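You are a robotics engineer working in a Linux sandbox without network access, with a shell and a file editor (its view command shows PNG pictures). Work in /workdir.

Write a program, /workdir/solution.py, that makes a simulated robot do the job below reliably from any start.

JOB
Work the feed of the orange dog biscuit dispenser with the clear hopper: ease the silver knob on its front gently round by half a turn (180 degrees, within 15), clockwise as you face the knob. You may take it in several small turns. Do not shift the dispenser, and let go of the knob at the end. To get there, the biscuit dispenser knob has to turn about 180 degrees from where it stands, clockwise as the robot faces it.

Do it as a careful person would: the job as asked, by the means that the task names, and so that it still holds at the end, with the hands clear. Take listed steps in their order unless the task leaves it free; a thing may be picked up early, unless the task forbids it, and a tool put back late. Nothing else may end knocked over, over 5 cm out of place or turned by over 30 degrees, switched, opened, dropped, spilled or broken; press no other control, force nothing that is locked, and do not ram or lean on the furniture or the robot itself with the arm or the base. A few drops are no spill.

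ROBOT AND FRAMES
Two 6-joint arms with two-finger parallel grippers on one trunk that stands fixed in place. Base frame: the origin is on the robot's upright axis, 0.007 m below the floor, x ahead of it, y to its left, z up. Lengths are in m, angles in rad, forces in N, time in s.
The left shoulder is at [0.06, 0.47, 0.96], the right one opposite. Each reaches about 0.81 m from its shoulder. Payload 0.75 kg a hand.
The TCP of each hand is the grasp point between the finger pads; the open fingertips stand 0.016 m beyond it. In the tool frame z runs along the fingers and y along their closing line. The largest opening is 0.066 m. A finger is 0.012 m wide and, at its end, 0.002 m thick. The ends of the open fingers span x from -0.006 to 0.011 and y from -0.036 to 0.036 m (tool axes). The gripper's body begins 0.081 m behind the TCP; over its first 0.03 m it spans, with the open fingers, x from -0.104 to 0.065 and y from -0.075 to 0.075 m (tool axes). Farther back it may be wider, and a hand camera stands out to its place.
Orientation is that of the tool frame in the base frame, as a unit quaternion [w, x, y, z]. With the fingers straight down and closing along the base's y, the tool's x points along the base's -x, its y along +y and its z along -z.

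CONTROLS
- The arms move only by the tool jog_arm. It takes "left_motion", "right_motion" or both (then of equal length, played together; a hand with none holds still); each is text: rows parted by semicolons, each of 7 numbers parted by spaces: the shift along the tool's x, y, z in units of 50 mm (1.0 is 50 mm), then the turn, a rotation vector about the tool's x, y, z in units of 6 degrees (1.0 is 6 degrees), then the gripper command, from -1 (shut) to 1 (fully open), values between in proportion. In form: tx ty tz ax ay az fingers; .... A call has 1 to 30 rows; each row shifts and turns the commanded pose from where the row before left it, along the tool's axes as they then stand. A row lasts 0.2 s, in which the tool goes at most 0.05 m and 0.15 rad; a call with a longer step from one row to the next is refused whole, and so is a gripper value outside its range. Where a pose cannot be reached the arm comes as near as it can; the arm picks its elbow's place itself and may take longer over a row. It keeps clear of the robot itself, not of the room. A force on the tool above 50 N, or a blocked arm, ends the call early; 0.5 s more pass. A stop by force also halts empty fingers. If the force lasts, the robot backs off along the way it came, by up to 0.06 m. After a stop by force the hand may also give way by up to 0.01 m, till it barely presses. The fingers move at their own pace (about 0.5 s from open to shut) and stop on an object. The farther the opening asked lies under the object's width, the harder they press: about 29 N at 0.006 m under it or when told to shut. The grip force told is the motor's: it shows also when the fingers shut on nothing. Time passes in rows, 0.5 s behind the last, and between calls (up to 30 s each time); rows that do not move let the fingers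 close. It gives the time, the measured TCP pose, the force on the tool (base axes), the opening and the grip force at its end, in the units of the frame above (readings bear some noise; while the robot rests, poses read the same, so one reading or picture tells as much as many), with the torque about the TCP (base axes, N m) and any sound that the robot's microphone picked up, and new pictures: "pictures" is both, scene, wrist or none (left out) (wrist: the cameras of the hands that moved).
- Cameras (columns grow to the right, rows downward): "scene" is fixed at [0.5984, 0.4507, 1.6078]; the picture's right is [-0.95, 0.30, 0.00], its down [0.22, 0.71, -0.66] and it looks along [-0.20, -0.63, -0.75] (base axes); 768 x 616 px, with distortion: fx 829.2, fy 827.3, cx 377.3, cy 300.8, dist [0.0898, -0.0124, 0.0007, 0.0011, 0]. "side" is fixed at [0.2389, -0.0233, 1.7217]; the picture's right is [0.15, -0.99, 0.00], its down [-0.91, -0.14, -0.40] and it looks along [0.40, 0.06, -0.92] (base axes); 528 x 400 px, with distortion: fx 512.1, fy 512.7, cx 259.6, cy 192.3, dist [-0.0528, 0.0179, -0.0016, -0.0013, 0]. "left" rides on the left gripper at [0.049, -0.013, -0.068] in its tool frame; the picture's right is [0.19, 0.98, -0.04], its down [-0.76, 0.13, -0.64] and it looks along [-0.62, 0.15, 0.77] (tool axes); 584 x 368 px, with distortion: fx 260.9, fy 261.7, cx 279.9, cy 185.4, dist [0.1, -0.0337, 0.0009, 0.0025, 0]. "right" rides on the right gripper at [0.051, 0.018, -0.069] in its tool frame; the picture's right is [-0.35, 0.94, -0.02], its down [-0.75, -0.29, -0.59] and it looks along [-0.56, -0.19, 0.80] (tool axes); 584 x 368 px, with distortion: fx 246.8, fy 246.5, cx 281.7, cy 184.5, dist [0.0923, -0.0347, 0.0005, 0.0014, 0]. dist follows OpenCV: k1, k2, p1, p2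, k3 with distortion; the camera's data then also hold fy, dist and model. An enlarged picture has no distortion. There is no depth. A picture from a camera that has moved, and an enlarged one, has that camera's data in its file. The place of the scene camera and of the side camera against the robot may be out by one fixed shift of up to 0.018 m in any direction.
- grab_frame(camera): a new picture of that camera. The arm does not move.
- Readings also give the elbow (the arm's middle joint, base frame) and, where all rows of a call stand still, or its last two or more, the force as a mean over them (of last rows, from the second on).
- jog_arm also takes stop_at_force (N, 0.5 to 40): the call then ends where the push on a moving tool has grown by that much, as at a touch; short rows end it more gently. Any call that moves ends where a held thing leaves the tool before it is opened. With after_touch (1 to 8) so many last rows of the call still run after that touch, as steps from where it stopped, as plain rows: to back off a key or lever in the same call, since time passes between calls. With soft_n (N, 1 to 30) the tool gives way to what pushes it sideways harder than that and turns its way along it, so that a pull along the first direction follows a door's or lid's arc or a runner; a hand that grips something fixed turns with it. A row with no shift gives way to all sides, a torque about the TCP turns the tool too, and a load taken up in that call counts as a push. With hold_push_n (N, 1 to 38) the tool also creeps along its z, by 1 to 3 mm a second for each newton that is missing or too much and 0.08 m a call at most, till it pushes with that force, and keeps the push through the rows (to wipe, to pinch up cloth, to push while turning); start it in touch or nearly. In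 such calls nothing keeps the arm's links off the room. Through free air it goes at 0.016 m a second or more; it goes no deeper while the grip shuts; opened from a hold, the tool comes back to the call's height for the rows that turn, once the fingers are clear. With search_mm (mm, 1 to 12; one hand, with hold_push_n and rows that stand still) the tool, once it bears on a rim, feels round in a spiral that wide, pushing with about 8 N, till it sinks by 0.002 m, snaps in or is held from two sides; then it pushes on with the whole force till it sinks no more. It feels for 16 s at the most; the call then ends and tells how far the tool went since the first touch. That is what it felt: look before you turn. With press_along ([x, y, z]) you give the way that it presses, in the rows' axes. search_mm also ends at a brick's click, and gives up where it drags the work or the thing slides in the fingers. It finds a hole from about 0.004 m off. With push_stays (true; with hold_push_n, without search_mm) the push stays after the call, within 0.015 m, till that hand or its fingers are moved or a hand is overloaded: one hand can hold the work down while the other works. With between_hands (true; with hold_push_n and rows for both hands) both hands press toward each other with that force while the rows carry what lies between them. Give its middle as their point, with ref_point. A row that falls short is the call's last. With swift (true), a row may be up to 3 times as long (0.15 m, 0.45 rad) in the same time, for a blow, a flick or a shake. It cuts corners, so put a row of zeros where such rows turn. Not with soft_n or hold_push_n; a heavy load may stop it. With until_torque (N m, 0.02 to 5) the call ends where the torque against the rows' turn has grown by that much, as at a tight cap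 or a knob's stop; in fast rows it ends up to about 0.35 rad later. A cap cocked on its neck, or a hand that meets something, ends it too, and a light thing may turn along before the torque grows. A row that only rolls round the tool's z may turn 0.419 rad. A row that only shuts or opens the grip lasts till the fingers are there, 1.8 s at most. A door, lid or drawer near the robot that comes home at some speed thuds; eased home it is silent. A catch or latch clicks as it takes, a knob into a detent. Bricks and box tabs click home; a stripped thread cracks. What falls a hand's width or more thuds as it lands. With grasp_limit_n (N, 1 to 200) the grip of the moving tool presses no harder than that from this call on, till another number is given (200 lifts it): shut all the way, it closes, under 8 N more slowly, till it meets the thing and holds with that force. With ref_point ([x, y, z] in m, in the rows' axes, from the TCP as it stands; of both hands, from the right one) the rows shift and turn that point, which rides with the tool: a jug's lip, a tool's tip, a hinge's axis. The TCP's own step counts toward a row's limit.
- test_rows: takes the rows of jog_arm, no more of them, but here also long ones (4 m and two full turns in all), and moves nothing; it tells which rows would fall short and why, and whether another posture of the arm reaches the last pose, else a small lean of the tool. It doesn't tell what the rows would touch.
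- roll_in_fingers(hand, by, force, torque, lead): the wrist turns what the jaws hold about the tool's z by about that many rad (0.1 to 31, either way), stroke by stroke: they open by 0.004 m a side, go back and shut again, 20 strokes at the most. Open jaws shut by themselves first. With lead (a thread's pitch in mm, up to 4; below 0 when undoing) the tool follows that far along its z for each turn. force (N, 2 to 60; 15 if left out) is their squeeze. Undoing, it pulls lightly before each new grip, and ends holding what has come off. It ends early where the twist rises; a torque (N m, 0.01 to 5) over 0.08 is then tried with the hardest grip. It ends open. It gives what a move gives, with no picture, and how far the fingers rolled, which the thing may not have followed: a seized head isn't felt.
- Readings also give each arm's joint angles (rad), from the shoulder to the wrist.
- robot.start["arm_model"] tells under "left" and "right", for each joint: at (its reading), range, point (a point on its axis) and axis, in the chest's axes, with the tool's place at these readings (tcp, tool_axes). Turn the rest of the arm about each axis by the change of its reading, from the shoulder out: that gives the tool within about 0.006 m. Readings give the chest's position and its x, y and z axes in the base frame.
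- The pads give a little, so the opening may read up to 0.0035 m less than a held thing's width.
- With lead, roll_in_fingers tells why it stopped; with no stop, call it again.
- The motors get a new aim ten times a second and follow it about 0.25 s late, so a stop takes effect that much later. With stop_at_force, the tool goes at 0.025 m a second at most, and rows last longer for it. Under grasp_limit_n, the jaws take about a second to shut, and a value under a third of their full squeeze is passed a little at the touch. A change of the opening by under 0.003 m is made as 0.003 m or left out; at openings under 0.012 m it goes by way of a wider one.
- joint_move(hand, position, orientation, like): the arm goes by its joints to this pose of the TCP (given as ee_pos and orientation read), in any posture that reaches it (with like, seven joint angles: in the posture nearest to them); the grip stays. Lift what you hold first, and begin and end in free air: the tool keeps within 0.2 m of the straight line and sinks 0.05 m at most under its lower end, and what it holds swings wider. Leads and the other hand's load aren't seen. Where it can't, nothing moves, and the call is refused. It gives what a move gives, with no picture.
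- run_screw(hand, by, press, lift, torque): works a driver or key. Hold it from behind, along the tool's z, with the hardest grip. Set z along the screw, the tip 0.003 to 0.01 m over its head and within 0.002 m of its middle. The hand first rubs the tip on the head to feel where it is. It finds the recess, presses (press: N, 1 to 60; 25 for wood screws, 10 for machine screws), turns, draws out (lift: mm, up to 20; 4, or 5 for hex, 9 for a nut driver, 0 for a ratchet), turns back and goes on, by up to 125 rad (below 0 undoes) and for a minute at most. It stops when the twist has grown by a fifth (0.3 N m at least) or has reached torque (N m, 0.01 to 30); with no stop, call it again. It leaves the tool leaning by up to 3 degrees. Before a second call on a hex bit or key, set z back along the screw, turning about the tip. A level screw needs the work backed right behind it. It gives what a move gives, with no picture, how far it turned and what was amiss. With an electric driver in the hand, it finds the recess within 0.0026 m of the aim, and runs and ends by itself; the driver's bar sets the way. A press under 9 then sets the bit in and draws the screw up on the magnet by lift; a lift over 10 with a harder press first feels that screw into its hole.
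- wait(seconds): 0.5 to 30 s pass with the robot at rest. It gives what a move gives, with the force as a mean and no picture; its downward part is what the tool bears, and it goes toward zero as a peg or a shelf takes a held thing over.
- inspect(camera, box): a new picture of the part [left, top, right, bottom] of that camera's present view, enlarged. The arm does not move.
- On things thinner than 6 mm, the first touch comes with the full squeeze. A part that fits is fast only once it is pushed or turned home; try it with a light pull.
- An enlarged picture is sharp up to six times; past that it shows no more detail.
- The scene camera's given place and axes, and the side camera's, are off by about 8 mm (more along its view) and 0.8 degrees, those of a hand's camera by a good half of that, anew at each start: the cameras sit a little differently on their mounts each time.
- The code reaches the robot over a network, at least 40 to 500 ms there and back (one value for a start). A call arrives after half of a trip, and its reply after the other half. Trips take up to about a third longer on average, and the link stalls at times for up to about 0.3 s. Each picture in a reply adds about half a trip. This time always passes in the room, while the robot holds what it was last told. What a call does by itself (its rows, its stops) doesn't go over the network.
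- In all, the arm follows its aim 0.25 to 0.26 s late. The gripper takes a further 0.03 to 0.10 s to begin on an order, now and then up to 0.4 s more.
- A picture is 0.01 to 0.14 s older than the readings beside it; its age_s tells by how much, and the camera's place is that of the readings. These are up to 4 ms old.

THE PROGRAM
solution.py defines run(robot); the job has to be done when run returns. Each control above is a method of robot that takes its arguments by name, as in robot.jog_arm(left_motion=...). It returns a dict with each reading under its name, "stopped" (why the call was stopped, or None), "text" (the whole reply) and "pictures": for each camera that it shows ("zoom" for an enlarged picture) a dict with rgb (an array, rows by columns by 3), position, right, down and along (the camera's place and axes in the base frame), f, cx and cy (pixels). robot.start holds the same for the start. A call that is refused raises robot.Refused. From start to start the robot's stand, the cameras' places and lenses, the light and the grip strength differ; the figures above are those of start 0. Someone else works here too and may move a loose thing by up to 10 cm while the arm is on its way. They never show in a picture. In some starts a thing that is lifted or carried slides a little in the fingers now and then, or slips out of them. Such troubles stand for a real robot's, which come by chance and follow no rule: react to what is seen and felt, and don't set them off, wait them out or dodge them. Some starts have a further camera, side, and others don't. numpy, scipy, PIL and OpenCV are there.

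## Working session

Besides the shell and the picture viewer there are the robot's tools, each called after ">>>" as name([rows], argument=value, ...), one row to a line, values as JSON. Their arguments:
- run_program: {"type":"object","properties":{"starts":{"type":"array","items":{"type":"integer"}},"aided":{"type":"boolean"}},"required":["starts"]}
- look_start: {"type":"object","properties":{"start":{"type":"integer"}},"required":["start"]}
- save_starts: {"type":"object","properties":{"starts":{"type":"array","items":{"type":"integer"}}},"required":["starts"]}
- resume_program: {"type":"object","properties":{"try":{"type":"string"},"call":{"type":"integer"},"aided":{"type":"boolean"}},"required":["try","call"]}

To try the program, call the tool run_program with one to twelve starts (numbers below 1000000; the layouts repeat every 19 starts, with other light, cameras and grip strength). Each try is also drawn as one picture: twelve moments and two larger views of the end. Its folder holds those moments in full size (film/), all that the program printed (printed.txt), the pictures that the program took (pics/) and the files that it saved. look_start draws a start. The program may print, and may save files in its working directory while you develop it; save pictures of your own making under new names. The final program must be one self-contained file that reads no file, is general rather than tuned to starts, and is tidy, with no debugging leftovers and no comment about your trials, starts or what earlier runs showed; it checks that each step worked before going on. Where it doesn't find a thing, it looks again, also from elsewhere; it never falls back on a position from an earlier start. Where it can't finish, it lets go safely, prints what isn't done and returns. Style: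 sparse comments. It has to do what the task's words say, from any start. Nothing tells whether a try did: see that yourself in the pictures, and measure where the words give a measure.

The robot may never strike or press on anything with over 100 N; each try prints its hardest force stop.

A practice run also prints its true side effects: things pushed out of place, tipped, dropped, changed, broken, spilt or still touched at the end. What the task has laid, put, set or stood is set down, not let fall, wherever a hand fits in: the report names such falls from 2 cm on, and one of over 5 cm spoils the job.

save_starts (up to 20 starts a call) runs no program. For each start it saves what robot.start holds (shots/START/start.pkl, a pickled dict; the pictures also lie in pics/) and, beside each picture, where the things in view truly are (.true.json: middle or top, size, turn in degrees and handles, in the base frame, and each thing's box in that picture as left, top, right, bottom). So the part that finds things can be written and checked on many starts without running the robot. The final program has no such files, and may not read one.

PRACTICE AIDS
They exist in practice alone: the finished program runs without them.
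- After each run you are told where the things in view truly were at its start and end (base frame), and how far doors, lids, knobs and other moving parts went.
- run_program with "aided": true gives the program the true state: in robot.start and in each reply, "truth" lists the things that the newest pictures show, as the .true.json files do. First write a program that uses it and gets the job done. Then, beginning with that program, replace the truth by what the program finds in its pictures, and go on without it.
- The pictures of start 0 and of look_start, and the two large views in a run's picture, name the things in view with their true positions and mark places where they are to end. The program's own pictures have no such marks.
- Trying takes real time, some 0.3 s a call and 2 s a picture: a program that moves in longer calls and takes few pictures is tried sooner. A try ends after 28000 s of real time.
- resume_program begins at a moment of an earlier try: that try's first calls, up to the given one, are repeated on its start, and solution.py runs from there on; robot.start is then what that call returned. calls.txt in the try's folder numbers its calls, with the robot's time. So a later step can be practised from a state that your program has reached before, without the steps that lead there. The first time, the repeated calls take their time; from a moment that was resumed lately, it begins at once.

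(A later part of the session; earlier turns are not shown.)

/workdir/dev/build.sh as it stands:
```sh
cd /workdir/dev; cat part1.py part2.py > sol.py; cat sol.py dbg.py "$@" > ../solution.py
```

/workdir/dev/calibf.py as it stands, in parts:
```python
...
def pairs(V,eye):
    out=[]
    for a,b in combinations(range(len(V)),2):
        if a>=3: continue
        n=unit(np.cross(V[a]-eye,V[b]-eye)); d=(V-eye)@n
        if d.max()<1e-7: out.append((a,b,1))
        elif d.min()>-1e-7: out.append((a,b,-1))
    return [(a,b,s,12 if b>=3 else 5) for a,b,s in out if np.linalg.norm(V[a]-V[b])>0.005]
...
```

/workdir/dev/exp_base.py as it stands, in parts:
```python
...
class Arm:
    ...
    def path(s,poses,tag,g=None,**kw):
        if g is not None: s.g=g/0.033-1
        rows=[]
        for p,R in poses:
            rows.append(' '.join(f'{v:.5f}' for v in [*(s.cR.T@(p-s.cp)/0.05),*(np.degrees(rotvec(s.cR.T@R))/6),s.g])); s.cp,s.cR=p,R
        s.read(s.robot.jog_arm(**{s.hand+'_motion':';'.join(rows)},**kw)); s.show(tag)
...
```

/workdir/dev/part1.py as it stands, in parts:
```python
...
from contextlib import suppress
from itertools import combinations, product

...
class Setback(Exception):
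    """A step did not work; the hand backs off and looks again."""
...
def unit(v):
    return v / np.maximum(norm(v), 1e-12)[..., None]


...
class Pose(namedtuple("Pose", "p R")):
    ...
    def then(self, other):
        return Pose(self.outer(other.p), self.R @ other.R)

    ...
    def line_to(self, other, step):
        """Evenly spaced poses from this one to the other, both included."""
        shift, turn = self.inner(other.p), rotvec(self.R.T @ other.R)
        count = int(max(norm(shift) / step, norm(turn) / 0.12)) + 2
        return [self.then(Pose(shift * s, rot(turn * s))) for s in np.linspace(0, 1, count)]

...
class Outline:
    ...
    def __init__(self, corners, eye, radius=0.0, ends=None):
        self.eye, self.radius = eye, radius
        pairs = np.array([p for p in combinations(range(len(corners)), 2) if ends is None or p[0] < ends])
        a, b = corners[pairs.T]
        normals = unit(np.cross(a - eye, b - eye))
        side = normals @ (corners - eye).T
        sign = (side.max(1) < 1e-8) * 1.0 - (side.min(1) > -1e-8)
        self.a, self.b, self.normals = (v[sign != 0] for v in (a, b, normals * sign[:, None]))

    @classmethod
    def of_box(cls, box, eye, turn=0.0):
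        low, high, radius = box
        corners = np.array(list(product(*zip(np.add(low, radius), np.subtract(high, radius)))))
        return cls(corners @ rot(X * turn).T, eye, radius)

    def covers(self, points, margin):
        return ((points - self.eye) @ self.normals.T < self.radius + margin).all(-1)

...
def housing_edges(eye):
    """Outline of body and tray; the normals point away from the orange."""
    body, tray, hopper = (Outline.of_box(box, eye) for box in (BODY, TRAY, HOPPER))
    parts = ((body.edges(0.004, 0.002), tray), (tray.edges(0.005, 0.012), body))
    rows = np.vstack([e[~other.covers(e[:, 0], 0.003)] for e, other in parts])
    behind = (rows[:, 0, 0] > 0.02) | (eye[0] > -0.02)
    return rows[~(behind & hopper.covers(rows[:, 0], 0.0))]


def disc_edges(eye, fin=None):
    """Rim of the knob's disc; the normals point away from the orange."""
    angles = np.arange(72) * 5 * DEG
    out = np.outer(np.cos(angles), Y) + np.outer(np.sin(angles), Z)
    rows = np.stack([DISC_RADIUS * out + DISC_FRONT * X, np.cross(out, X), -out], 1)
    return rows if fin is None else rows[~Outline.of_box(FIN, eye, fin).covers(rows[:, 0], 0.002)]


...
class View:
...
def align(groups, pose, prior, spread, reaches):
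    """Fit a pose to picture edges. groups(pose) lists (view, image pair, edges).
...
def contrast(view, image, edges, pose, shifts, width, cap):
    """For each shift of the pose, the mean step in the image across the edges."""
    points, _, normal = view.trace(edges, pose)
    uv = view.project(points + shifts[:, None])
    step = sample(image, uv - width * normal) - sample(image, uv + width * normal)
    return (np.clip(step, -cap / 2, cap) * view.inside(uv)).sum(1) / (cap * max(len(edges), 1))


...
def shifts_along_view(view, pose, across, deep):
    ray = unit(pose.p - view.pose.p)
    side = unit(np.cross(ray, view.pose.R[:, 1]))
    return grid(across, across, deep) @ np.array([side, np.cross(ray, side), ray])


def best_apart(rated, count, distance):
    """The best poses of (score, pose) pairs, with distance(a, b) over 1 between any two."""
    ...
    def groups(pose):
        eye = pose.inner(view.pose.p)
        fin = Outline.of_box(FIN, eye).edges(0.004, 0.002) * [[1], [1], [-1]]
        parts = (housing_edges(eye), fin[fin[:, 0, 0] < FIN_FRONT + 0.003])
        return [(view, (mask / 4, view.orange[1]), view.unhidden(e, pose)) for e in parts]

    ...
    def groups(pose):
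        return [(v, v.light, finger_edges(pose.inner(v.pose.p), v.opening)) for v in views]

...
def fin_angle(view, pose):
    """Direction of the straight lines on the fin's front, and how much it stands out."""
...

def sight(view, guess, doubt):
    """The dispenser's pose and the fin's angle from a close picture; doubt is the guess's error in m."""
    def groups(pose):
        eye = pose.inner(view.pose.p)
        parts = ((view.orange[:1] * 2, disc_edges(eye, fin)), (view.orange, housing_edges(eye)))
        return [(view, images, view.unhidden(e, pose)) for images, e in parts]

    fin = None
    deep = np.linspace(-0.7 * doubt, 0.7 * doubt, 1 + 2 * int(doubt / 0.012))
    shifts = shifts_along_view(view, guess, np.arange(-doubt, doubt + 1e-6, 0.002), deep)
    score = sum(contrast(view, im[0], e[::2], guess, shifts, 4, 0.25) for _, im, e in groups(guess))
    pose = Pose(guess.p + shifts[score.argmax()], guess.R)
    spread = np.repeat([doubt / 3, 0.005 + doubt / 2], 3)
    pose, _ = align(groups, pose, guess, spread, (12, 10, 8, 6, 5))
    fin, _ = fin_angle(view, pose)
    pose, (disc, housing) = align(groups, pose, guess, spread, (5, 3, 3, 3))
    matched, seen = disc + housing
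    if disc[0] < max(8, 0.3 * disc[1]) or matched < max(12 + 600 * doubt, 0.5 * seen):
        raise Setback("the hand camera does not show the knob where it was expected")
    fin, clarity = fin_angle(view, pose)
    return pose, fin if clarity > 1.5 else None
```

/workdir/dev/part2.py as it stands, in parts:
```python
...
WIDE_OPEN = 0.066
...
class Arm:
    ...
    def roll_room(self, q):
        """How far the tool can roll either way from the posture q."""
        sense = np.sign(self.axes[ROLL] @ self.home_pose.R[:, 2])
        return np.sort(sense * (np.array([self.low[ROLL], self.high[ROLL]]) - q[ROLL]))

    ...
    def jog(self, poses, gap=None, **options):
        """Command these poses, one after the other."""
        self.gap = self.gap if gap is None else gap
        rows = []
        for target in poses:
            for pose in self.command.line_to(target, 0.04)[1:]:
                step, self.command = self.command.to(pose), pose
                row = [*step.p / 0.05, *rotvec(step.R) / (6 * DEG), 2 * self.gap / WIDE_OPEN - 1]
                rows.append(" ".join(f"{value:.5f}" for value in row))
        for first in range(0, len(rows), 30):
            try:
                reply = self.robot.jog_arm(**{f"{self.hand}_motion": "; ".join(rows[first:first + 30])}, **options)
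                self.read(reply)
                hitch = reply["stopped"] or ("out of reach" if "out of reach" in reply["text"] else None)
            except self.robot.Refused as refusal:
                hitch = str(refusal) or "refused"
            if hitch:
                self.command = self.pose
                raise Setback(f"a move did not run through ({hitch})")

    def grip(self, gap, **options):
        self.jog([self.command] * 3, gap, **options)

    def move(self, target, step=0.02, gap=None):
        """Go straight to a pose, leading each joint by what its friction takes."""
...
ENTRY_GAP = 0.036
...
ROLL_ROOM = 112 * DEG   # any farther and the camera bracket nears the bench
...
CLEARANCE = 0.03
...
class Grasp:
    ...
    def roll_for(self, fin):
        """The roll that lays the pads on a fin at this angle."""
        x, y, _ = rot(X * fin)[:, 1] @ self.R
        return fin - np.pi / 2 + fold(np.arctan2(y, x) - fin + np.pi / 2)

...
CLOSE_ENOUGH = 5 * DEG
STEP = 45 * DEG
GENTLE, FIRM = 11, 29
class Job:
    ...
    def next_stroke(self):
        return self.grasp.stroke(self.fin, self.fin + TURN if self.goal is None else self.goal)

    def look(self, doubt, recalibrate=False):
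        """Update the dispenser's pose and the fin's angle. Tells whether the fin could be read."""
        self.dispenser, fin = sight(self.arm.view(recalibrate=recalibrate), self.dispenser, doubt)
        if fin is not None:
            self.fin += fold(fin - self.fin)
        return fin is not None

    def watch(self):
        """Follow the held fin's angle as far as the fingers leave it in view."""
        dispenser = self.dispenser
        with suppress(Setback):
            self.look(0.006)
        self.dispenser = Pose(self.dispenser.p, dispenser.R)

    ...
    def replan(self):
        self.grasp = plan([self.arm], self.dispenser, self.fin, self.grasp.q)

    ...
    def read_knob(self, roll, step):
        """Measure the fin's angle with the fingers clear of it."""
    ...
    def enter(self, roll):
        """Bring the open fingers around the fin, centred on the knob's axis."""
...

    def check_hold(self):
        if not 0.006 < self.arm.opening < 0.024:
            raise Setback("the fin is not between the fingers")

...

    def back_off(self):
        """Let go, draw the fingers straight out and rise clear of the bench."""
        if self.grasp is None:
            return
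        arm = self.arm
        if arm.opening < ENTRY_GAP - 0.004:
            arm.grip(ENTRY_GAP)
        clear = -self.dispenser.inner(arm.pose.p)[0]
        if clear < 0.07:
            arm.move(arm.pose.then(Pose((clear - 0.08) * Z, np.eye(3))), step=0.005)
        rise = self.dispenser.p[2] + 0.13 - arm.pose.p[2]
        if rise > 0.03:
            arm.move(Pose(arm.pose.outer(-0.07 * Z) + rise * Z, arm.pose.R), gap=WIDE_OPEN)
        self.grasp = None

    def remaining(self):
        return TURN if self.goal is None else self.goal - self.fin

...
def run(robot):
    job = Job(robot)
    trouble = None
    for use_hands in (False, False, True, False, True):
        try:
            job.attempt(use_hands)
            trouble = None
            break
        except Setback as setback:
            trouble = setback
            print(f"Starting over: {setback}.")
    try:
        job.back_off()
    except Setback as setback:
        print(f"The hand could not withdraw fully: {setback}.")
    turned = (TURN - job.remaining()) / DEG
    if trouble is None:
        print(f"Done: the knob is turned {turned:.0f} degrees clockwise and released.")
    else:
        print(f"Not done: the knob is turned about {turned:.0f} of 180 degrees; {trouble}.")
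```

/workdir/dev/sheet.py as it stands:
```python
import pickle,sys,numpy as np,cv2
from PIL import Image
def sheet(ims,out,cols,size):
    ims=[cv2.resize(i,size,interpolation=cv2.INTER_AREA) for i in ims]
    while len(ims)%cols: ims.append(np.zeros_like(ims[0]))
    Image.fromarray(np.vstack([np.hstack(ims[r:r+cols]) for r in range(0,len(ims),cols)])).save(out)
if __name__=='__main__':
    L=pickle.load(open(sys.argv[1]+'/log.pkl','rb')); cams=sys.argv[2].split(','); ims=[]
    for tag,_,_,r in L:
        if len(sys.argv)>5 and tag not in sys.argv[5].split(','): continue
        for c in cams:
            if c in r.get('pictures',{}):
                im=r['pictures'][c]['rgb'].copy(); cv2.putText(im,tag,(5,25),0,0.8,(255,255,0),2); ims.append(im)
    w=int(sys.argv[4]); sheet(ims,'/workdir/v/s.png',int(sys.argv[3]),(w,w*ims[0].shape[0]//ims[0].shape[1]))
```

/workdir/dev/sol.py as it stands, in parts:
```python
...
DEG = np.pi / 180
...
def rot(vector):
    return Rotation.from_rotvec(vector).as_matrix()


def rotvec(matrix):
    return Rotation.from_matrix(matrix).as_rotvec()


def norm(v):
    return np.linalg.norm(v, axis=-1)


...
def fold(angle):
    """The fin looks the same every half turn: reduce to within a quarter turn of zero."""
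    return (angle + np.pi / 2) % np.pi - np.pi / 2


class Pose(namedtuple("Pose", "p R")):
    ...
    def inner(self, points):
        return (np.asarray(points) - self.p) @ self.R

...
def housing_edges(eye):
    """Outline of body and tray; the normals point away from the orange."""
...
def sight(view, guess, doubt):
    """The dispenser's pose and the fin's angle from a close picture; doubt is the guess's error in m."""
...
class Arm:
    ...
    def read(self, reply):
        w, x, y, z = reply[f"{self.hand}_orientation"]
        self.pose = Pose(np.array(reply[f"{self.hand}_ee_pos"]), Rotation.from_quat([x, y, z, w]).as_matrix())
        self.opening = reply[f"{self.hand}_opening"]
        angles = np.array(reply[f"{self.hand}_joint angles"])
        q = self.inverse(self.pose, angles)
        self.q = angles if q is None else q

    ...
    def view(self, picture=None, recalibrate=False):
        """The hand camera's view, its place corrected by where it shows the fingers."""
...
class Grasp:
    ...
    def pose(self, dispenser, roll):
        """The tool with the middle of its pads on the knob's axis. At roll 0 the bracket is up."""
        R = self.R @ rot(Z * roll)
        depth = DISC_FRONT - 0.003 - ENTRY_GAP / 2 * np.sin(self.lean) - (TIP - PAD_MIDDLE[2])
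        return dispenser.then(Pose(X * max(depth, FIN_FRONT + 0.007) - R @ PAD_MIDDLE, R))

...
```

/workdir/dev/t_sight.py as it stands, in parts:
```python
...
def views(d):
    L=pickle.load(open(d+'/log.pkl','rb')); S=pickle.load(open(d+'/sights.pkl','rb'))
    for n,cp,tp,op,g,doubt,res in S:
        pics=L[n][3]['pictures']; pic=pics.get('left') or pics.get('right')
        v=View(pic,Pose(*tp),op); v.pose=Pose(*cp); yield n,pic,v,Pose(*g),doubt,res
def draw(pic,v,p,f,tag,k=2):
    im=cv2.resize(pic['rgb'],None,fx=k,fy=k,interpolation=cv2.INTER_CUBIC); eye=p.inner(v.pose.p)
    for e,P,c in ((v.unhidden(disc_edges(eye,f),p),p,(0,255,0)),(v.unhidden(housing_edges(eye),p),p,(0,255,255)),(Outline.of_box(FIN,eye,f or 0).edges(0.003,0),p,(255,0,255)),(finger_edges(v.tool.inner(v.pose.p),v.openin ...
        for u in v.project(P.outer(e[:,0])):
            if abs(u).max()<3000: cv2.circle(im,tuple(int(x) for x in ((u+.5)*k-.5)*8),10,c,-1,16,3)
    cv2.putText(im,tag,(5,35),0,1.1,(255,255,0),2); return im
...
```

View /workdir/v/s.png

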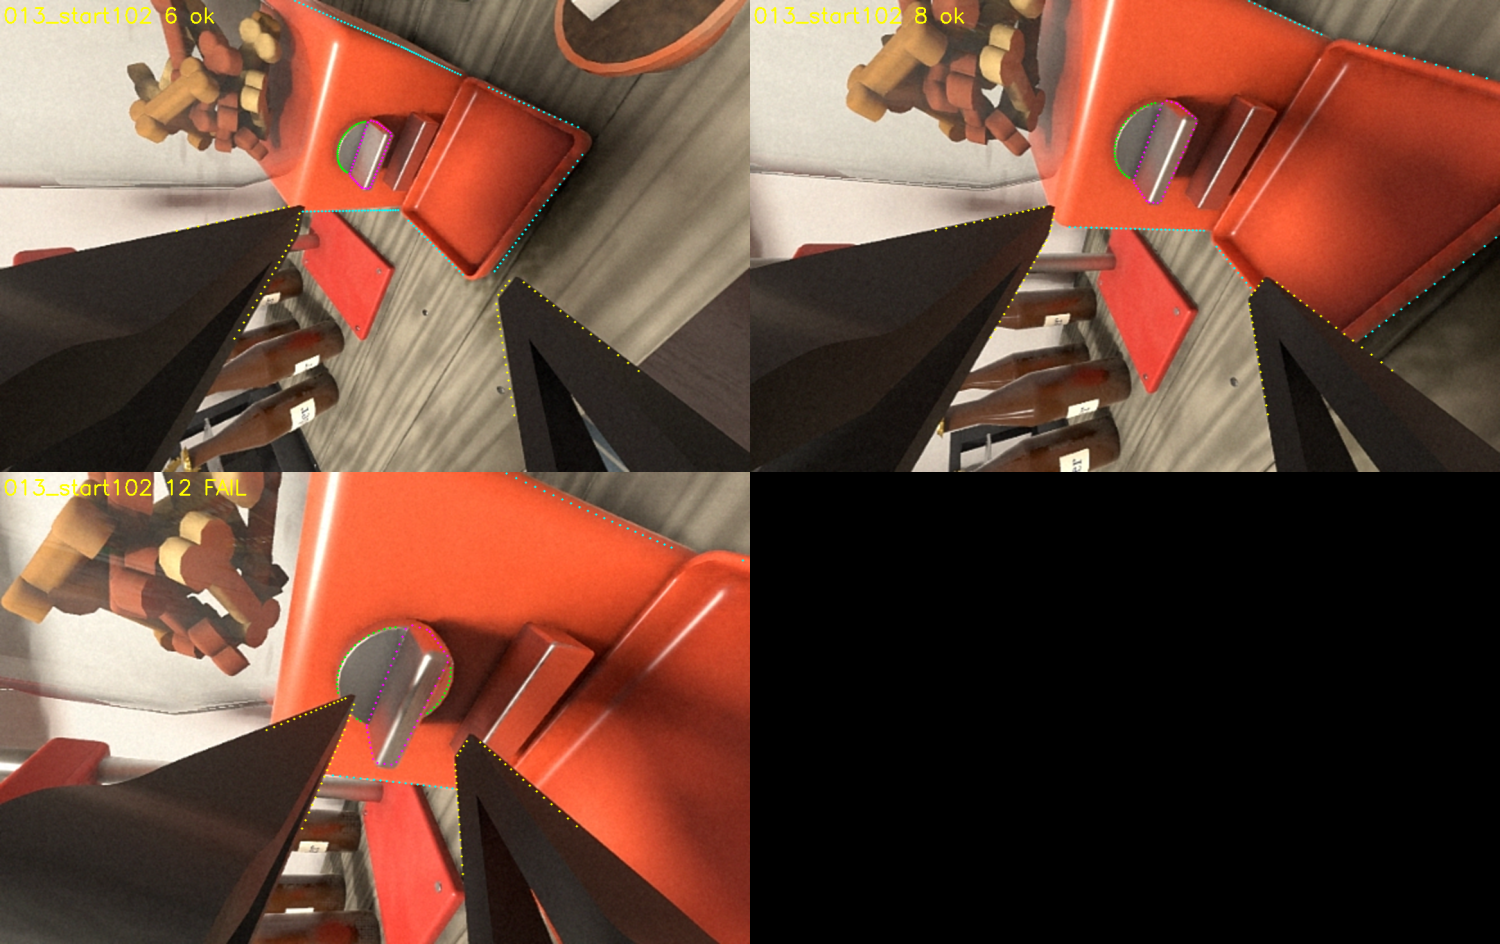

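```bash
cd /workdir/dev && export OMP_NUM_THREADS=1 && cat > t_mc.py <<'E'
import sys,glob,pickle,time,types,numpy as np
src=open('sol.py').read()
for a,b in eval(open(sys.argv[1]).read()) if len(sys.argv)>1 and sys.argv[1]!='-' else []:
    assert a in src,a; src=src.replace(a,b)
sol=types.ModuleType('sol'); sys.modules['sol']=sol; exec(src,sol.__dict__)
from sol import *; from t_sight import views,last
np.set_printoptions(precision=2,suppress=True,linewidth=200)
rng=np.random.default_rng(0); res={}; t=time.time(); bad=[]
for d in sorted(glob.glob(sys.argv[2] if len(sys.argv)>2 else '../runs/01[23]_*')):
    seen={}
    for n,pic,v,g,doubt,r in views(d):
        if v.opening<0.03: continue
        seen[doubt]=seen.get(doubt,0)+1
        if seen[doubt]>2: continue
        ref=Pose(*r[0]) if r else g; P=[]; e=res.setdefault(doubt,dict(n=0,f=0,s=[],m=[],fp=0,fin=[],nf=0)); F=[]
        for k in range(3):
            gg=Pose(ref.p+rng.normal(0,doubt/4,3),rot(rng.normal(0,0.003+doubt/2,3))@ref.R); e['n']+=1
            try:
                p,f=sol.sight(v,gg,doubt); P.append(p.p); s=last['r'][1].sum(0); e['m'].append(s[0]/s[1])
                if f is None: e['nf']+=1
                else: F.append(f)
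            except Setback: e['f']+=1; bad.append(f'{d[8:]},{n}')
        if len(P)>1: e['s'].append(np.ptp(P,axis=0).max()*1000)
        if len(F)>1: e['fin'].append(np.ptp(fold(np.array(F)-F[0]))/DEG)
        if doubt>0.015:
            for k in range(2):
                a=rng.uniform(0,6.3); gg=Pose(ref.p+rng.uniform(.04,.11)*np.array([np.cos(a),np.sin(a),0]),rot(Z*rng.normal(0,.1))@ref.R)
                try:
                    p,f=sol.sight(v,gg,doubt)
                    if norm(p.p-ref.p)>0.02: e['fp']+=1; bad.append(f'FP {d[8:]},{n} {norm(p.p-ref.p):.3f} {last["r"][1].tolist()}')
                except Setback: pass
for k in sorted(res):
    e=res[k]; print(sys.argv[1:2],k,'n',e['n'],'fail',e['f'],'FP',e['fp'],'spread',np.percentile(e['s'],[50,90,100]),'match',np.percentile(e['m'],[0,10,50]),'nofin',e['nf'],'fin',np.percentile(e['fin'],[50,100]))
print(bad,time.time()-t)
E
cat > va.txt <<'E'
[("(view.orange, housing_edges(eye)))","((np.minimum(view.orange[0],0.4),view.orange[1]), housing_edges(eye)))")]
E
python3 t_mc.py - > o1 & python3 t_mc.py va.txt > o2; wait; cat o1 o2
```

```text
['-'] 0.006 n 57 fail 0 FP 0 spread [0.3  0.6  5.46] match [0.57 0.79 0.88] nofin 0 fin [0.5 1. ]
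['-'] 0.012 n 45 fail 2 FP 0 spread [0.22 0.59 3.02] match [0.5  0.9  0.94] nofin 0 fin [0.5 0.5]
['-'] 0.016 n 72 fail 0 FP 1 spread [0.3  0.68 0.79] match [0.68 0.87 0.94] nofin 0 fin [0. 1.]
['-'] 0.02 n 48 fail 0 FP 0 spread [0.42 0.87 0.91] match [0.76 0.9  0.95] nofin 0 fin [0. 1.]
['-'] 0.06 n 48 fail 2 FP 0 spread [0.31 6.64 7.59] match [0.61 0.64 0.89] nofin 0 fin [0.  2.5]
['012_start96,6', '012_start96,19', '013_start102,12', '013_start102,12', 'FP 013_start102,23 0.031 [[21, 38], [13, 23]]'] 121.81073784828186
['va.txt'] 0.006 n 57 fail 0 FP 0 spread [0.24 0.78 5.57] match [0.51 0.79 0.88] nofin 0 fin [0.5 1.5]
['va.txt'] 0.012 n 45 fail 4 FP 0 spread [0.25 1.64 2.17] match [0.5  0.92 0.94] nofin 0 fin [0.25 0.5 ]
['va.txt'] 0.016 n 72 fail 1 FP 1 spread [0.31 0.7  0.82] match [0.7  0.85 0.94] nofin 0 fin [0. 1.]
['va.txt'] 0.02 n 48 fail 0 FP 0 spread [0.4  0.83 2.92] match [0.77 0.9  0.94] nofin 0 fin [0. 1.]
['va.txt'] 0.06 n 48 fail 0 FP 0 spread [0.31 0.61 0.82] match [0.8  0.83 0.97] nofin 0 fin [0.  0.5]
['012_start102,12', '012_start102,25', '013_start102,12', '013_start102,12', 'FP 013_start102,23 0.032 [[20, 39], [15, 23]]', '013_start102,25'] 122.56035709381104
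```

```bash
cd /workdir/dev && export OMP_NUM_THREADS=1 && python3 - <<'E'
s=open('part1.py').read()
a=s.index("        pairs = np.array([p for p in combinations"); b=s.index("    @classmethod")
s=s[:a]+'''        pairs = np.array([p for p in permutations(range(len(corners)), 2) if ends is None or min(p) < ends])
        a, b = corners[pairs.T]
        tangent = unit(b - a)
        across = np.cross(tangent, eye - a)
        sine = np.minimum(radius / np.maximum(norm(across), 1e-9), 1)[:, None]
        normals = np.sqrt(1 - sine ** 2) * unit(across) + sine * np.cross(unit(across), tangent)
        outermost = (normals @ corners.T).max(1) < (normals * a).sum(1) + 1e-8
        self.a, self.b, self.normals = a[outermost], b[outermost], normals[outermost]

'''+s[b:]
s=s.replace("< self.radius + margin).all(-1)","< margin).all(-1)")
s=s.replace("import combinations, product","import permutations, product")
s=s.replace("""        parts = ((view.orange[:1] * 2, disc_edges(eye, fin)), (view.orange, housing_edges(eye)))
""","""        parts = (((hue, hue), disc_edges(eye, fin)), ((np.minimum(hue, 0.4), chroma), housing_edges(eye)))
""")
s=s.replace("""    fin = None
    deep =""","""    (hue, chroma), fin = view.orange, None
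    deep =""")
s=s.replace("matched < max(12 + 600 * doubt, 0.5 * seen)","matched < max(12 + 600 * doubt, (0.5 if doubt < 0.015 else 0.6) * seen)")
open('part1.py','w').write(s)
E
sh build.sh; cat t_loc.py; python3 t_mc.py - > o1 & python3 t_loc.py 0 40 > o2; wait; cat o1; tail -12 o2
```

```text
from part1 import *; from data import load; import time,sys
np.set_printoptions(precision=2,suppress=True,linewidth=200)
E=[]
for i in range(int(sys.argv[1]),int(sys.argv[2])):
    s,pv,yaw,_=load(i); out=f'{i}'; t=time.time(); bad=False
    for c in ('scene','side'):
        if c not in s['pictures']: continue
        r=locate_in(View(s['pictures'][c]))
        if r: e=np.r_[(r[0].p-pv)*1000,(r[0].yaw-yaw)/DEG]; E.append([c=='side',*e,*r[1:]]); out+=f' {c} {e} w={np.array(r[1:])}'; bad|=norm(e[:3])>27 or abs(e[3])>3
        else: out+=f' {c} none'; bad=True
    if bad: print(out,f'{time.time()-t:.1f}s')
E=np.array(E)
for k in (0,1): e=E[E[:,0]==k,1:]; print(len(e),e.mean(0),e.std(0),e.min(0),e.max(0))
['-'] 0.006 n 57 fail 0 FP 0 spread [0.19 0.4  5.88] match [0.58 0.84 0.89] nofin 0 fin [0.5 1. ]
['-'] 0.012 n 45 fail 5 FP 0 spread [0.23 0.64 4.6 ] match [0.53 0.9  0.95] nofin 0 fin [0.5 1. ]
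['-'] 0.016 n 72 fail 1 FP 0 spread [0.3  0.7  4.27] match [0.69 0.86 0.95] nofin 0 fin [0.  0.5]
['-'] 0.02 n 48 fail 0 FP 0 spread [0.39 1.02 1.17] match [0.76 0.86 0.95] nofin 0 fin [0.  0.5]
['-'] 0.06 n 48 fail 0 FP 0 spread [0.3  0.65 0.91] match [0.81 0.84 0.97] nofin 0 fin [0.  0.5]
['012_start102,12', '012_start102,12', '012_start102,12', '012_start102,25', '013_start102,12', '013_start102,25'] 121.47453570365906
5 scene [-13.46 -19.04  19.05   0.25] w=[211.08] side [-5.11  5.49  3.65 -0.39] w=[370.04] 3.8s
11 scene [20.82 -3.2  33.04 -0.04] w=[58.44] side [  1.07 -10.2   19.86  -0.59] w=[372.79] 3.1s
13 scene [-5.07  9.52  9.33  0.09] w=[128.14] side [-0.07 -7.93 28.61 -0.67] w=[115.25] 2.7s
20 scene [ 1.16 -6.8  -0.04 -0.09] w=[158.7] side [-13.12   0.01  28.49  -0.15] w=[200.49] 2.6s
22 scene [ 11.5  -32.84  34.25   0.23] w=[44.09] side [-2.04  6.2  -1.36  0.06] w=[337.49] 3.1s
26 scene none side [-0.58  6.73  9.26 -0.31] w=[267.97] 3.6s
39 [ -2.82  -1.73   8.57   0.05 116.98] [ 9.6   9.3  11.5   0.61 50.26] [-23.29 -32.84 -16.07  -1.31  26.35] [ 20.82  15.55  34.25   2.06 211.08]
40 [ -1.46  -0.84   7.77  -0.22 291.56] [ 5.17  5.97  7.96  0.4  84.95] [-13.12 -16.58  -8.79  -1.01  88.83] [  7.48   8.56  28.61   0.54 400.23]
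```

```bash
cd /workdir/dev && export OMP_NUM_THREADS=1 && cat > t_one.py <<'E'
import sol; from sol import *; from t_sight import *
np.set_printoptions(precision=2,suppress=True,linewidth=220)
for n,pic,v,g,doubt,r in views('../runs/012_start102'):
    if n!=12: continue
    P=[]
    a0=sol.align
    def al(groups,pose,*a):
        P.append(pose); r=a0(groups,pose,*a); P.append(r[0]); print(r[1].tolist()); return r
    sol.align=al
    try: sol.sight(v,g,doubt)
    except Setback: print('fail')
    for p in [g]+P: print(p.p*1000,rotvec(p.R)/DEG,p.inner(v.pose.p))
    ims=[draw(pic,v,p,0,t) for p,t in ((g,'guess'),(P[-1],'final'))]
    for im in v.orange: ims.append(cv2.applyColorMap(np.clip(im*255/0.8,0,255).astype(np.uint8),cv2.COLORMAP_TURBO)[...,::-1].copy())
    sheet(ims,'../v/s.png',2,(750,472))
E
python3 t_one.py
```

```text
[[37, 65], [54, 64]]
[[29, 35], [36, 40]]
[528.01  -4.19 966.82] [ 3.18 -1.33 -9.33] [-0.11 -0.06  0.05]
[528.46  -3.67 968.7 ] [ 3.18 -1.33 -9.33] [-0.11 -0.06  0.04]
[526.48  -3.85 966.57] [ 3.23 -1.22 -9.2 ] [-0.11 -0.06  0.05]
[526.48  -3.85 966.57] [ 3.23 -1.22 -9.2 ] [-0.11 -0.06  0.05]
[527.48  -3.73 966.23] [ 3.37 -1.18 -9.3 ] [-0.11 -0.06  0.05]
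```

View /workdir/v/s.png

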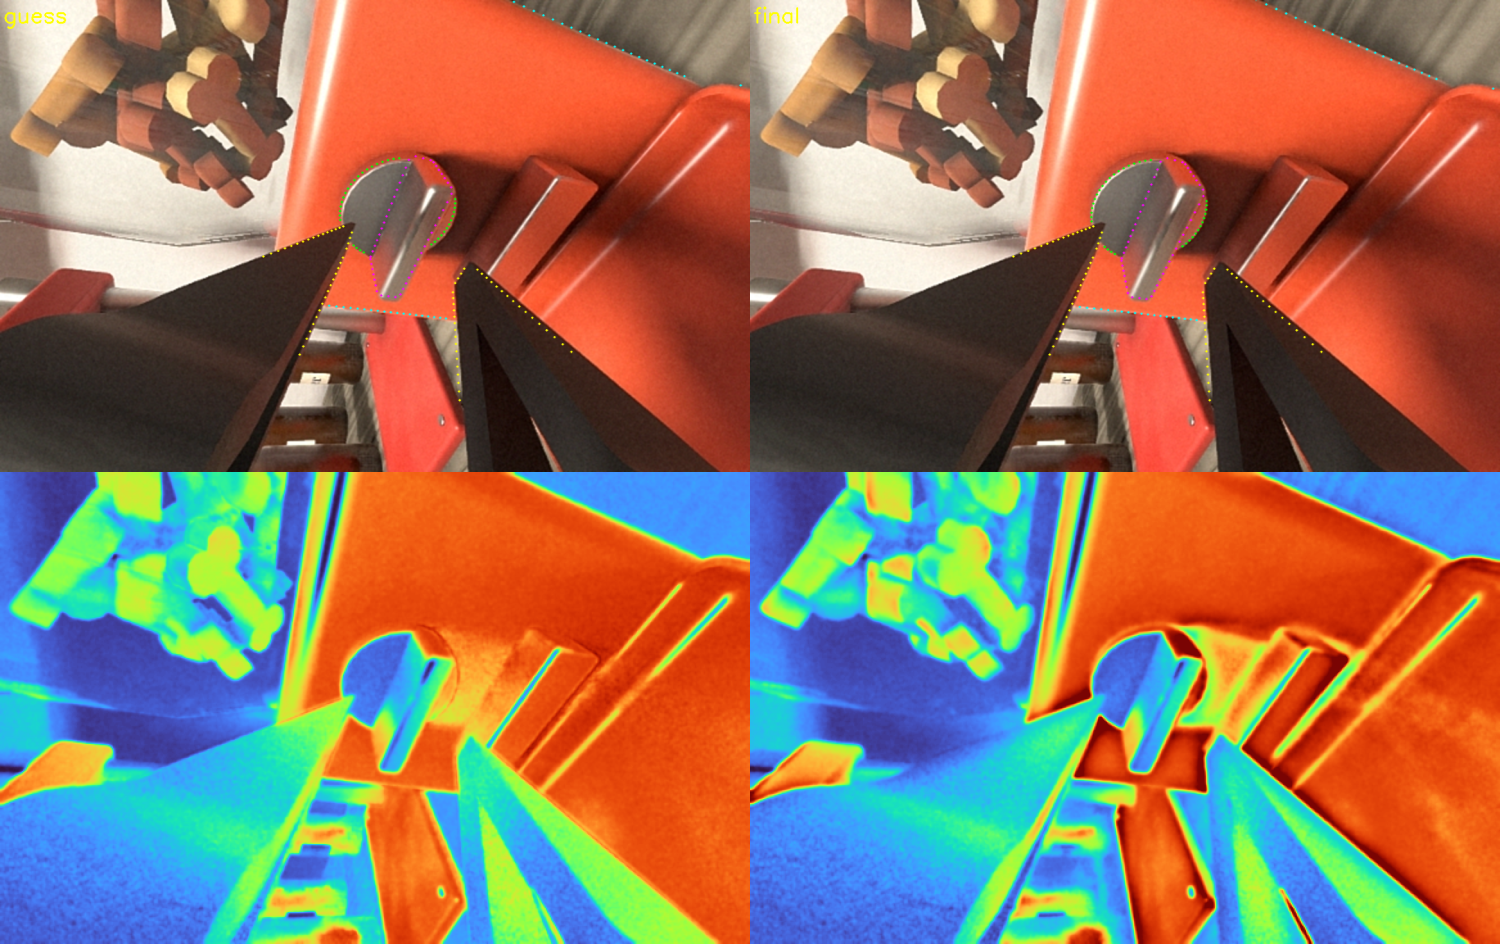

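```bash
cd /workdir/dev && export OMP_NUM_THREADS=1 && python3 - <<'E'
s=open('part1.py').read()
s=s.replace('''def sight(view, guess, doubt):
    """The dispenser's pose and the fin's angle from a close picture; doubt is the guess's error in m."""''','''def sight(view, guess, doubt, fin):
    """Refine the dispenser's pose, off by up to doubt, and the fin's angle (None if unclear)."""''')
s=s.replace("(hue, chroma), fin = view.orange, None","hue, chroma = view.orange")
s=s.replace('''    pose, _ = align(groups, pose, guess, spread, (12, 10, 8, 6, 5))
    fin, _ = fin_angle(view, pose)
    pose, (disc, housing) = align(groups, pose, guess, spread, (5, 3, 3, 3))
''','''    pose, _ = align(groups, pose, guess, spread, (12, 10, 8, 6, 5))
    angle, clarity = fin_angle(view, pose)
    fin = angle if clarity > 1.5 else fin
    pose, (disc, housing) = align(groups, pose, guess, spread, (7, 5, 3, 3, 3))
''')
s=s.replace('''    fin, clarity = fin_angle(view, pose)
    return pose, fin if clarity > 1.5 else None''','''    angle, clarity = fin_angle(view, pose)
    return pose, angle if clarity > 1.5 else None''')
open('part1.py','w').write(s)
s=open('part2.py').read()
s=s.replace("self.dispenser, doubt)\n","self.dispenser, doubt, self.fin)\n")
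open('part2.py','w').write(s)
E
sed -i 's/sol.sight(v,gg,doubt)/sol.sight(v,gg,doubt,0.0)/' t_mc.py; sed -i 's/sol.sight(v,g,doubt)/sol.sight(v,g,doubt,(res and res[1]) or 0.0)/' t_sight.py
sh build.sh; python3 t_mc.py - > o1 & python3 t_mc.py - '../runs/01[01]_*' > o2; wait; cat o1 o2
```

```text
['-'] 0.006 n 57 fail 2 FP 0 spread [0.13 0.41 5.99] match [0.58 0.84 0.89] nofin 0 fin [0.5 1. ]
['-'] 0.012 n 45 fail 1 FP 0 spread [0.18 0.45 0.71] match [0.53 0.9  0.94] nofin 0 fin [0.5 0.5]
['-'] 0.016 n 72 fail 2 FP 0 spread [0.3  0.7  2.64] match [0.69 0.85 0.95] nofin 0 fin [0. 1.]
['-'] 0.02 n 48 fail 0 FP 1 spread [0.43 1.08 2.93] match [0.76 0.89 0.95] nofin 0 fin [0.  0.5]
['-'] 0.06 n 48 fail 0 FP 0 spread [0.31 0.82 1.17] match [0.8  0.85 0.97] nofin 0 fin [0.  0.5]
['012_start102,10', '012_start102,12', '012_start102,25', '012_start102,29', 'FP 013_start102,8 0.033 [[22, 29], [33, 58]]', '013_start111,15'] 119.67807745933533
['-'] 0.006 n 48 fail 0 FP 0 spread [0.2  0.8  6.64] match [0.57 0.86 0.92] nofin 0 fin [0.5 2. ]
['-'] 0.012 n 33 fail 0 FP 0 spread [0.29 0.36 0.55] match [0.9  0.92 0.96] nofin 0 fin [0.5 1. ]
['-'] 0.016 n 54 fail 0 FP 0 spread [0.25 0.45 1.41] match [0.87 0.93 0.96] nofin 0 fin [0.  0.5]
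['-'] 0.02 n 36 fail 0 FP 0 spread [0.28 0.91 1.8 ] match [0.9  0.96 0.98] nofin 0 fin [0. 1.]
['-'] 0.06 n 42 fail 8 FP 2 spread [0.67 2.42 4.84] match [0.61 0.71 0.97] nofin 0 fin [0. 1.]
['FP 010_start6,6 0.023 [[40, 42], [33, 73]]', '011_start110,6', '011_start110,6', '011_start110,6', '011_start110,11', '011_start110,11', '011_start110,11', '011_start96,41', '011_start96,41', 'FP 011_start96,41 0.022 [[41, 43], [37, 48]]'] 97.84229445457458
```

```bash
cd /workdir/dev && export OMP_NUM_THREADS=1 && python3 - <<'E'
s=open('part1.py').read()
a=s.index("    hue, chroma = view.orange"); b=s.index("    angle, clarity = fin_angle(view, pose)")
s=s[:a]+'''    hue, chroma = view.orange
    deep = np.linspace(-0.6 * doubt, 0.6 * doubt, 3 + 2 * int(doubt / 0.018))
    shifts = shifts_along_view(view, guess, np.arange(-doubt, doubt + 1e-6, 0.002), deep)
    score = sum(contrast(view, im[0], e[::2], guess, shifts, 4, 0.25) for _, im, e in groups(guess))
    rated = [(score[i], Pose(guess.p + shifts[i], guess.R)) for i in np.argsort(-score)[:200]]
    spread = np.repeat([doubt / 3, 0.005 + doubt / 2], 3)
    fits = [align(groups, start, guess, spread, (12, 10, 8, 6, 5, 4, 3))
            for start in best_apart(rated, 4, lambda a, b: 2 * norm(a.p - b.p) / doubt)]
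    pose, _ = max(fits, key=lambda fit: fit[1][:, 0].sum())
'''+s[b:]
s=s.replace("(7, 5, 3, 3, 3))\n    matched","(5, 3, 3, 3))\n    matched")
open('part1.py','w').write(s)
E
sh build.sh; python3 t_mc.py - '../runs/012_*' > o1 & python3 t_mc.py - '../runs/013_*' > o2; wait; cat o1 o2
```

```text
['-'] 0.006 n 27 fail 0 FP 0 spread [0.18 0.35 0.52] match [0.83 0.84 0.88] nofin 0 fin [0.5 1. ]
['-'] 0.012 n 24 fail 0 FP 0 spread [0.23 0.34 0.37] match [0.85 0.88 0.93] nofin 0 fin [0.5 0.5]
['-'] 0.016 n 36 fail 0 FP 0 spread [0.3  0.77 1.07] match [0.85 0.88 0.94] nofin 0 fin [0.5 1. ]
['-'] 0.02 n 27 fail 0 FP 0 spread [0.38 0.68 1.37] match [0.86 0.89 0.94] nofin 0 fin [0.  0.5]
['-'] 0.06 n 27 fail 0 FP 0 spread [0.3  0.51 0.9 ] match [0.81 0.85 0.96] nofin 0 fin [0. 0.]
[] 81.10928082466125
['-'] 0.006 n 30 fail 0 FP 0 spread [0.13 0.28 0.35] match [0.84 0.85 0.91] nofin 0 fin [0. 1.]
['-'] 0.012 n 21 fail 0 FP 0 spread [0.26 0.42 0.6 ] match [0.86 0.9  0.94] nofin 0 fin [0.  0.5]
['-'] 0.016 n 36 fail 0 FP 0 spread [0.28 0.5  1.36] match [0.85 0.86 0.96] nofin 0 fin [0.  0.5]
['-'] 0.02 n 21 fail 0 FP 0 spread [0.33 0.84 1.27] match [0.78 0.85 0.96] nofin 0 fin [0.  0.5]
['-'] 0.06 n 21 fail 0 FP 0 spread [0.21 0.46 0.56] match [0.87 0.87 0.97] nofin 0 fin [0.  0.5]
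[] 67.39200758934021
```

```bash
cd /workdir/dev && export OMP_NUM_THREADS=1 && python3 - <<'E'
s=open('part1.py').read()
s=s.replace("(0.5 if doubt < 0.015 else 0.6) * seen","0.6 * seen")
s=s.replace("def disc_edges(eye, fin=None):","def disc_edges(eye, fin):").replace("return rows if fin is None else rows[~","return rows[~")
open('part1.py','w').write(s)
s=open('part2.py').read()
a=s.index("        rows = []\n        for target"); b=s.index("    def grip(self")
s=s[:a]+'''        path, rows = [self.command], []
        for pose in poses:
            path += path[-1].line_to(pose, 0.04)[1:]
        for step in map(Pose.to, path, path[1:]):
            row = [*step.p / 0.05, *rotvec(step.R) / (6 * DEG), 2 * self.gap / WIDE_OPEN - 1]
            rows.append(" ".join(f"{value:.5f}" for value in row))
        for first in range(0, len(rows), 30):
            last = min(first + 30, len(rows))
            reply = self.robot.jog_arm(**{f"{self.hand}_motion": "; ".join(rows[first:last])}, **options)
            self.read(reply)
            self.command = path[last]
            if reply["stopped"] or "out of reach" in reply["text"]:
                self.command = self.pose
                raise Setback(f"a move fell short ({reply['stopped'] or 'out of reach'})")

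'''+s[b:]
a=s.index("    def check_hold(self):"); b=s.index("    def back_off(self):")
s=s[:a]+'''    def check_hold(self, place):
        if not 0.006 < self.arm.opening < 0.025:
            raise Setback("the fin is not between the fingers")
        if norm(self.dispenser.p - place) > 0.007:
            raise Setback("the dispenser seems to move with the hand")

    def turn(self):
        """One stroke: take the fin, roll until it is seen at the goal, let go and measure again."""
        self.replan()
        arm, roll = self.arm, self.next_stroke()[0]
        self.enter(roll)
        place = self.dispenser.p
        arm.grip(0.0, grasp_limit_n=self.squeeze)
        self.check_hold(place)
        low, high = np.clip(roll + arm.roll_room(arm.q), -ROLL_ROOM, ROLL_ROOM)
        for _ in range(10):
            step = np.clip(self.remaining(), max(low - roll, -STEP), min(high - roll, STEP))
            if step * np.sign(self.remaining()) < 2 * DEG:
                break
            arm.roll(step, 4 * DEG)
            roll, self.fin = roll + step, self.fin + step
            self.watch()
            lag = fold(roll - self.grasp.roll_for(self.fin)) * np.sign(step)
            if (lag > 14 * DEG or arm.opening > 0.018) and self.squeeze < FIRM:
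                self.squeeze += 6
                arm.grip(0.0, grasp_limit_n=self.squeeze)
            self.check_hold(place)
        arm.grip(ENTRY_GAP)
        arm.move(arm.pose.then(Pose(-CLEARANCE * Z, np.eye(3))), step=0.005)
        self.read_knob(roll, step=0.01)

'''+s[b:]
s=s.replace("STEP = 45 * DEG","STEP = 30 * DEG")
s=s.replace("""        except Setback as setback:
            trouble""","""        except (Setback, robot.Refused) as setback:
            trouble""").replace("""    except Setback as setback:
        print(f"The hand""","""    except (Setback, robot.Refused) as setback:
        print(f"The hand""")
s=s.replace("""        except self.robot.Refused as refusal:
            if not splits:
                raise Setback(f"a change of posture was refused ({refusal})")
""","""        except self.robot.Refused:
            if not splits:
                raise
""")
open('part2.py','w').write(s)
E
cat > x_pre.py <<'E'

_att=Job.attempt
def _att2(s,u):
    if not getattr(s,'pre',0):
        s.pre=1; a=[50,95,135][int(abs(s.arms[0].home[0])*1e5)%3]; print('pre-turn',a)
        s.goal=a*DEG; _att(s,u); print('pre-turned',s.fin/DEG); s.back_off(); s.goal=None; s.fin=0.0; s.fixed_cameras=['scene']
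    _att(s,u)
Job.attempt=_att2
E
sh build.sh x_pre.py
```

```text
(no output)
```

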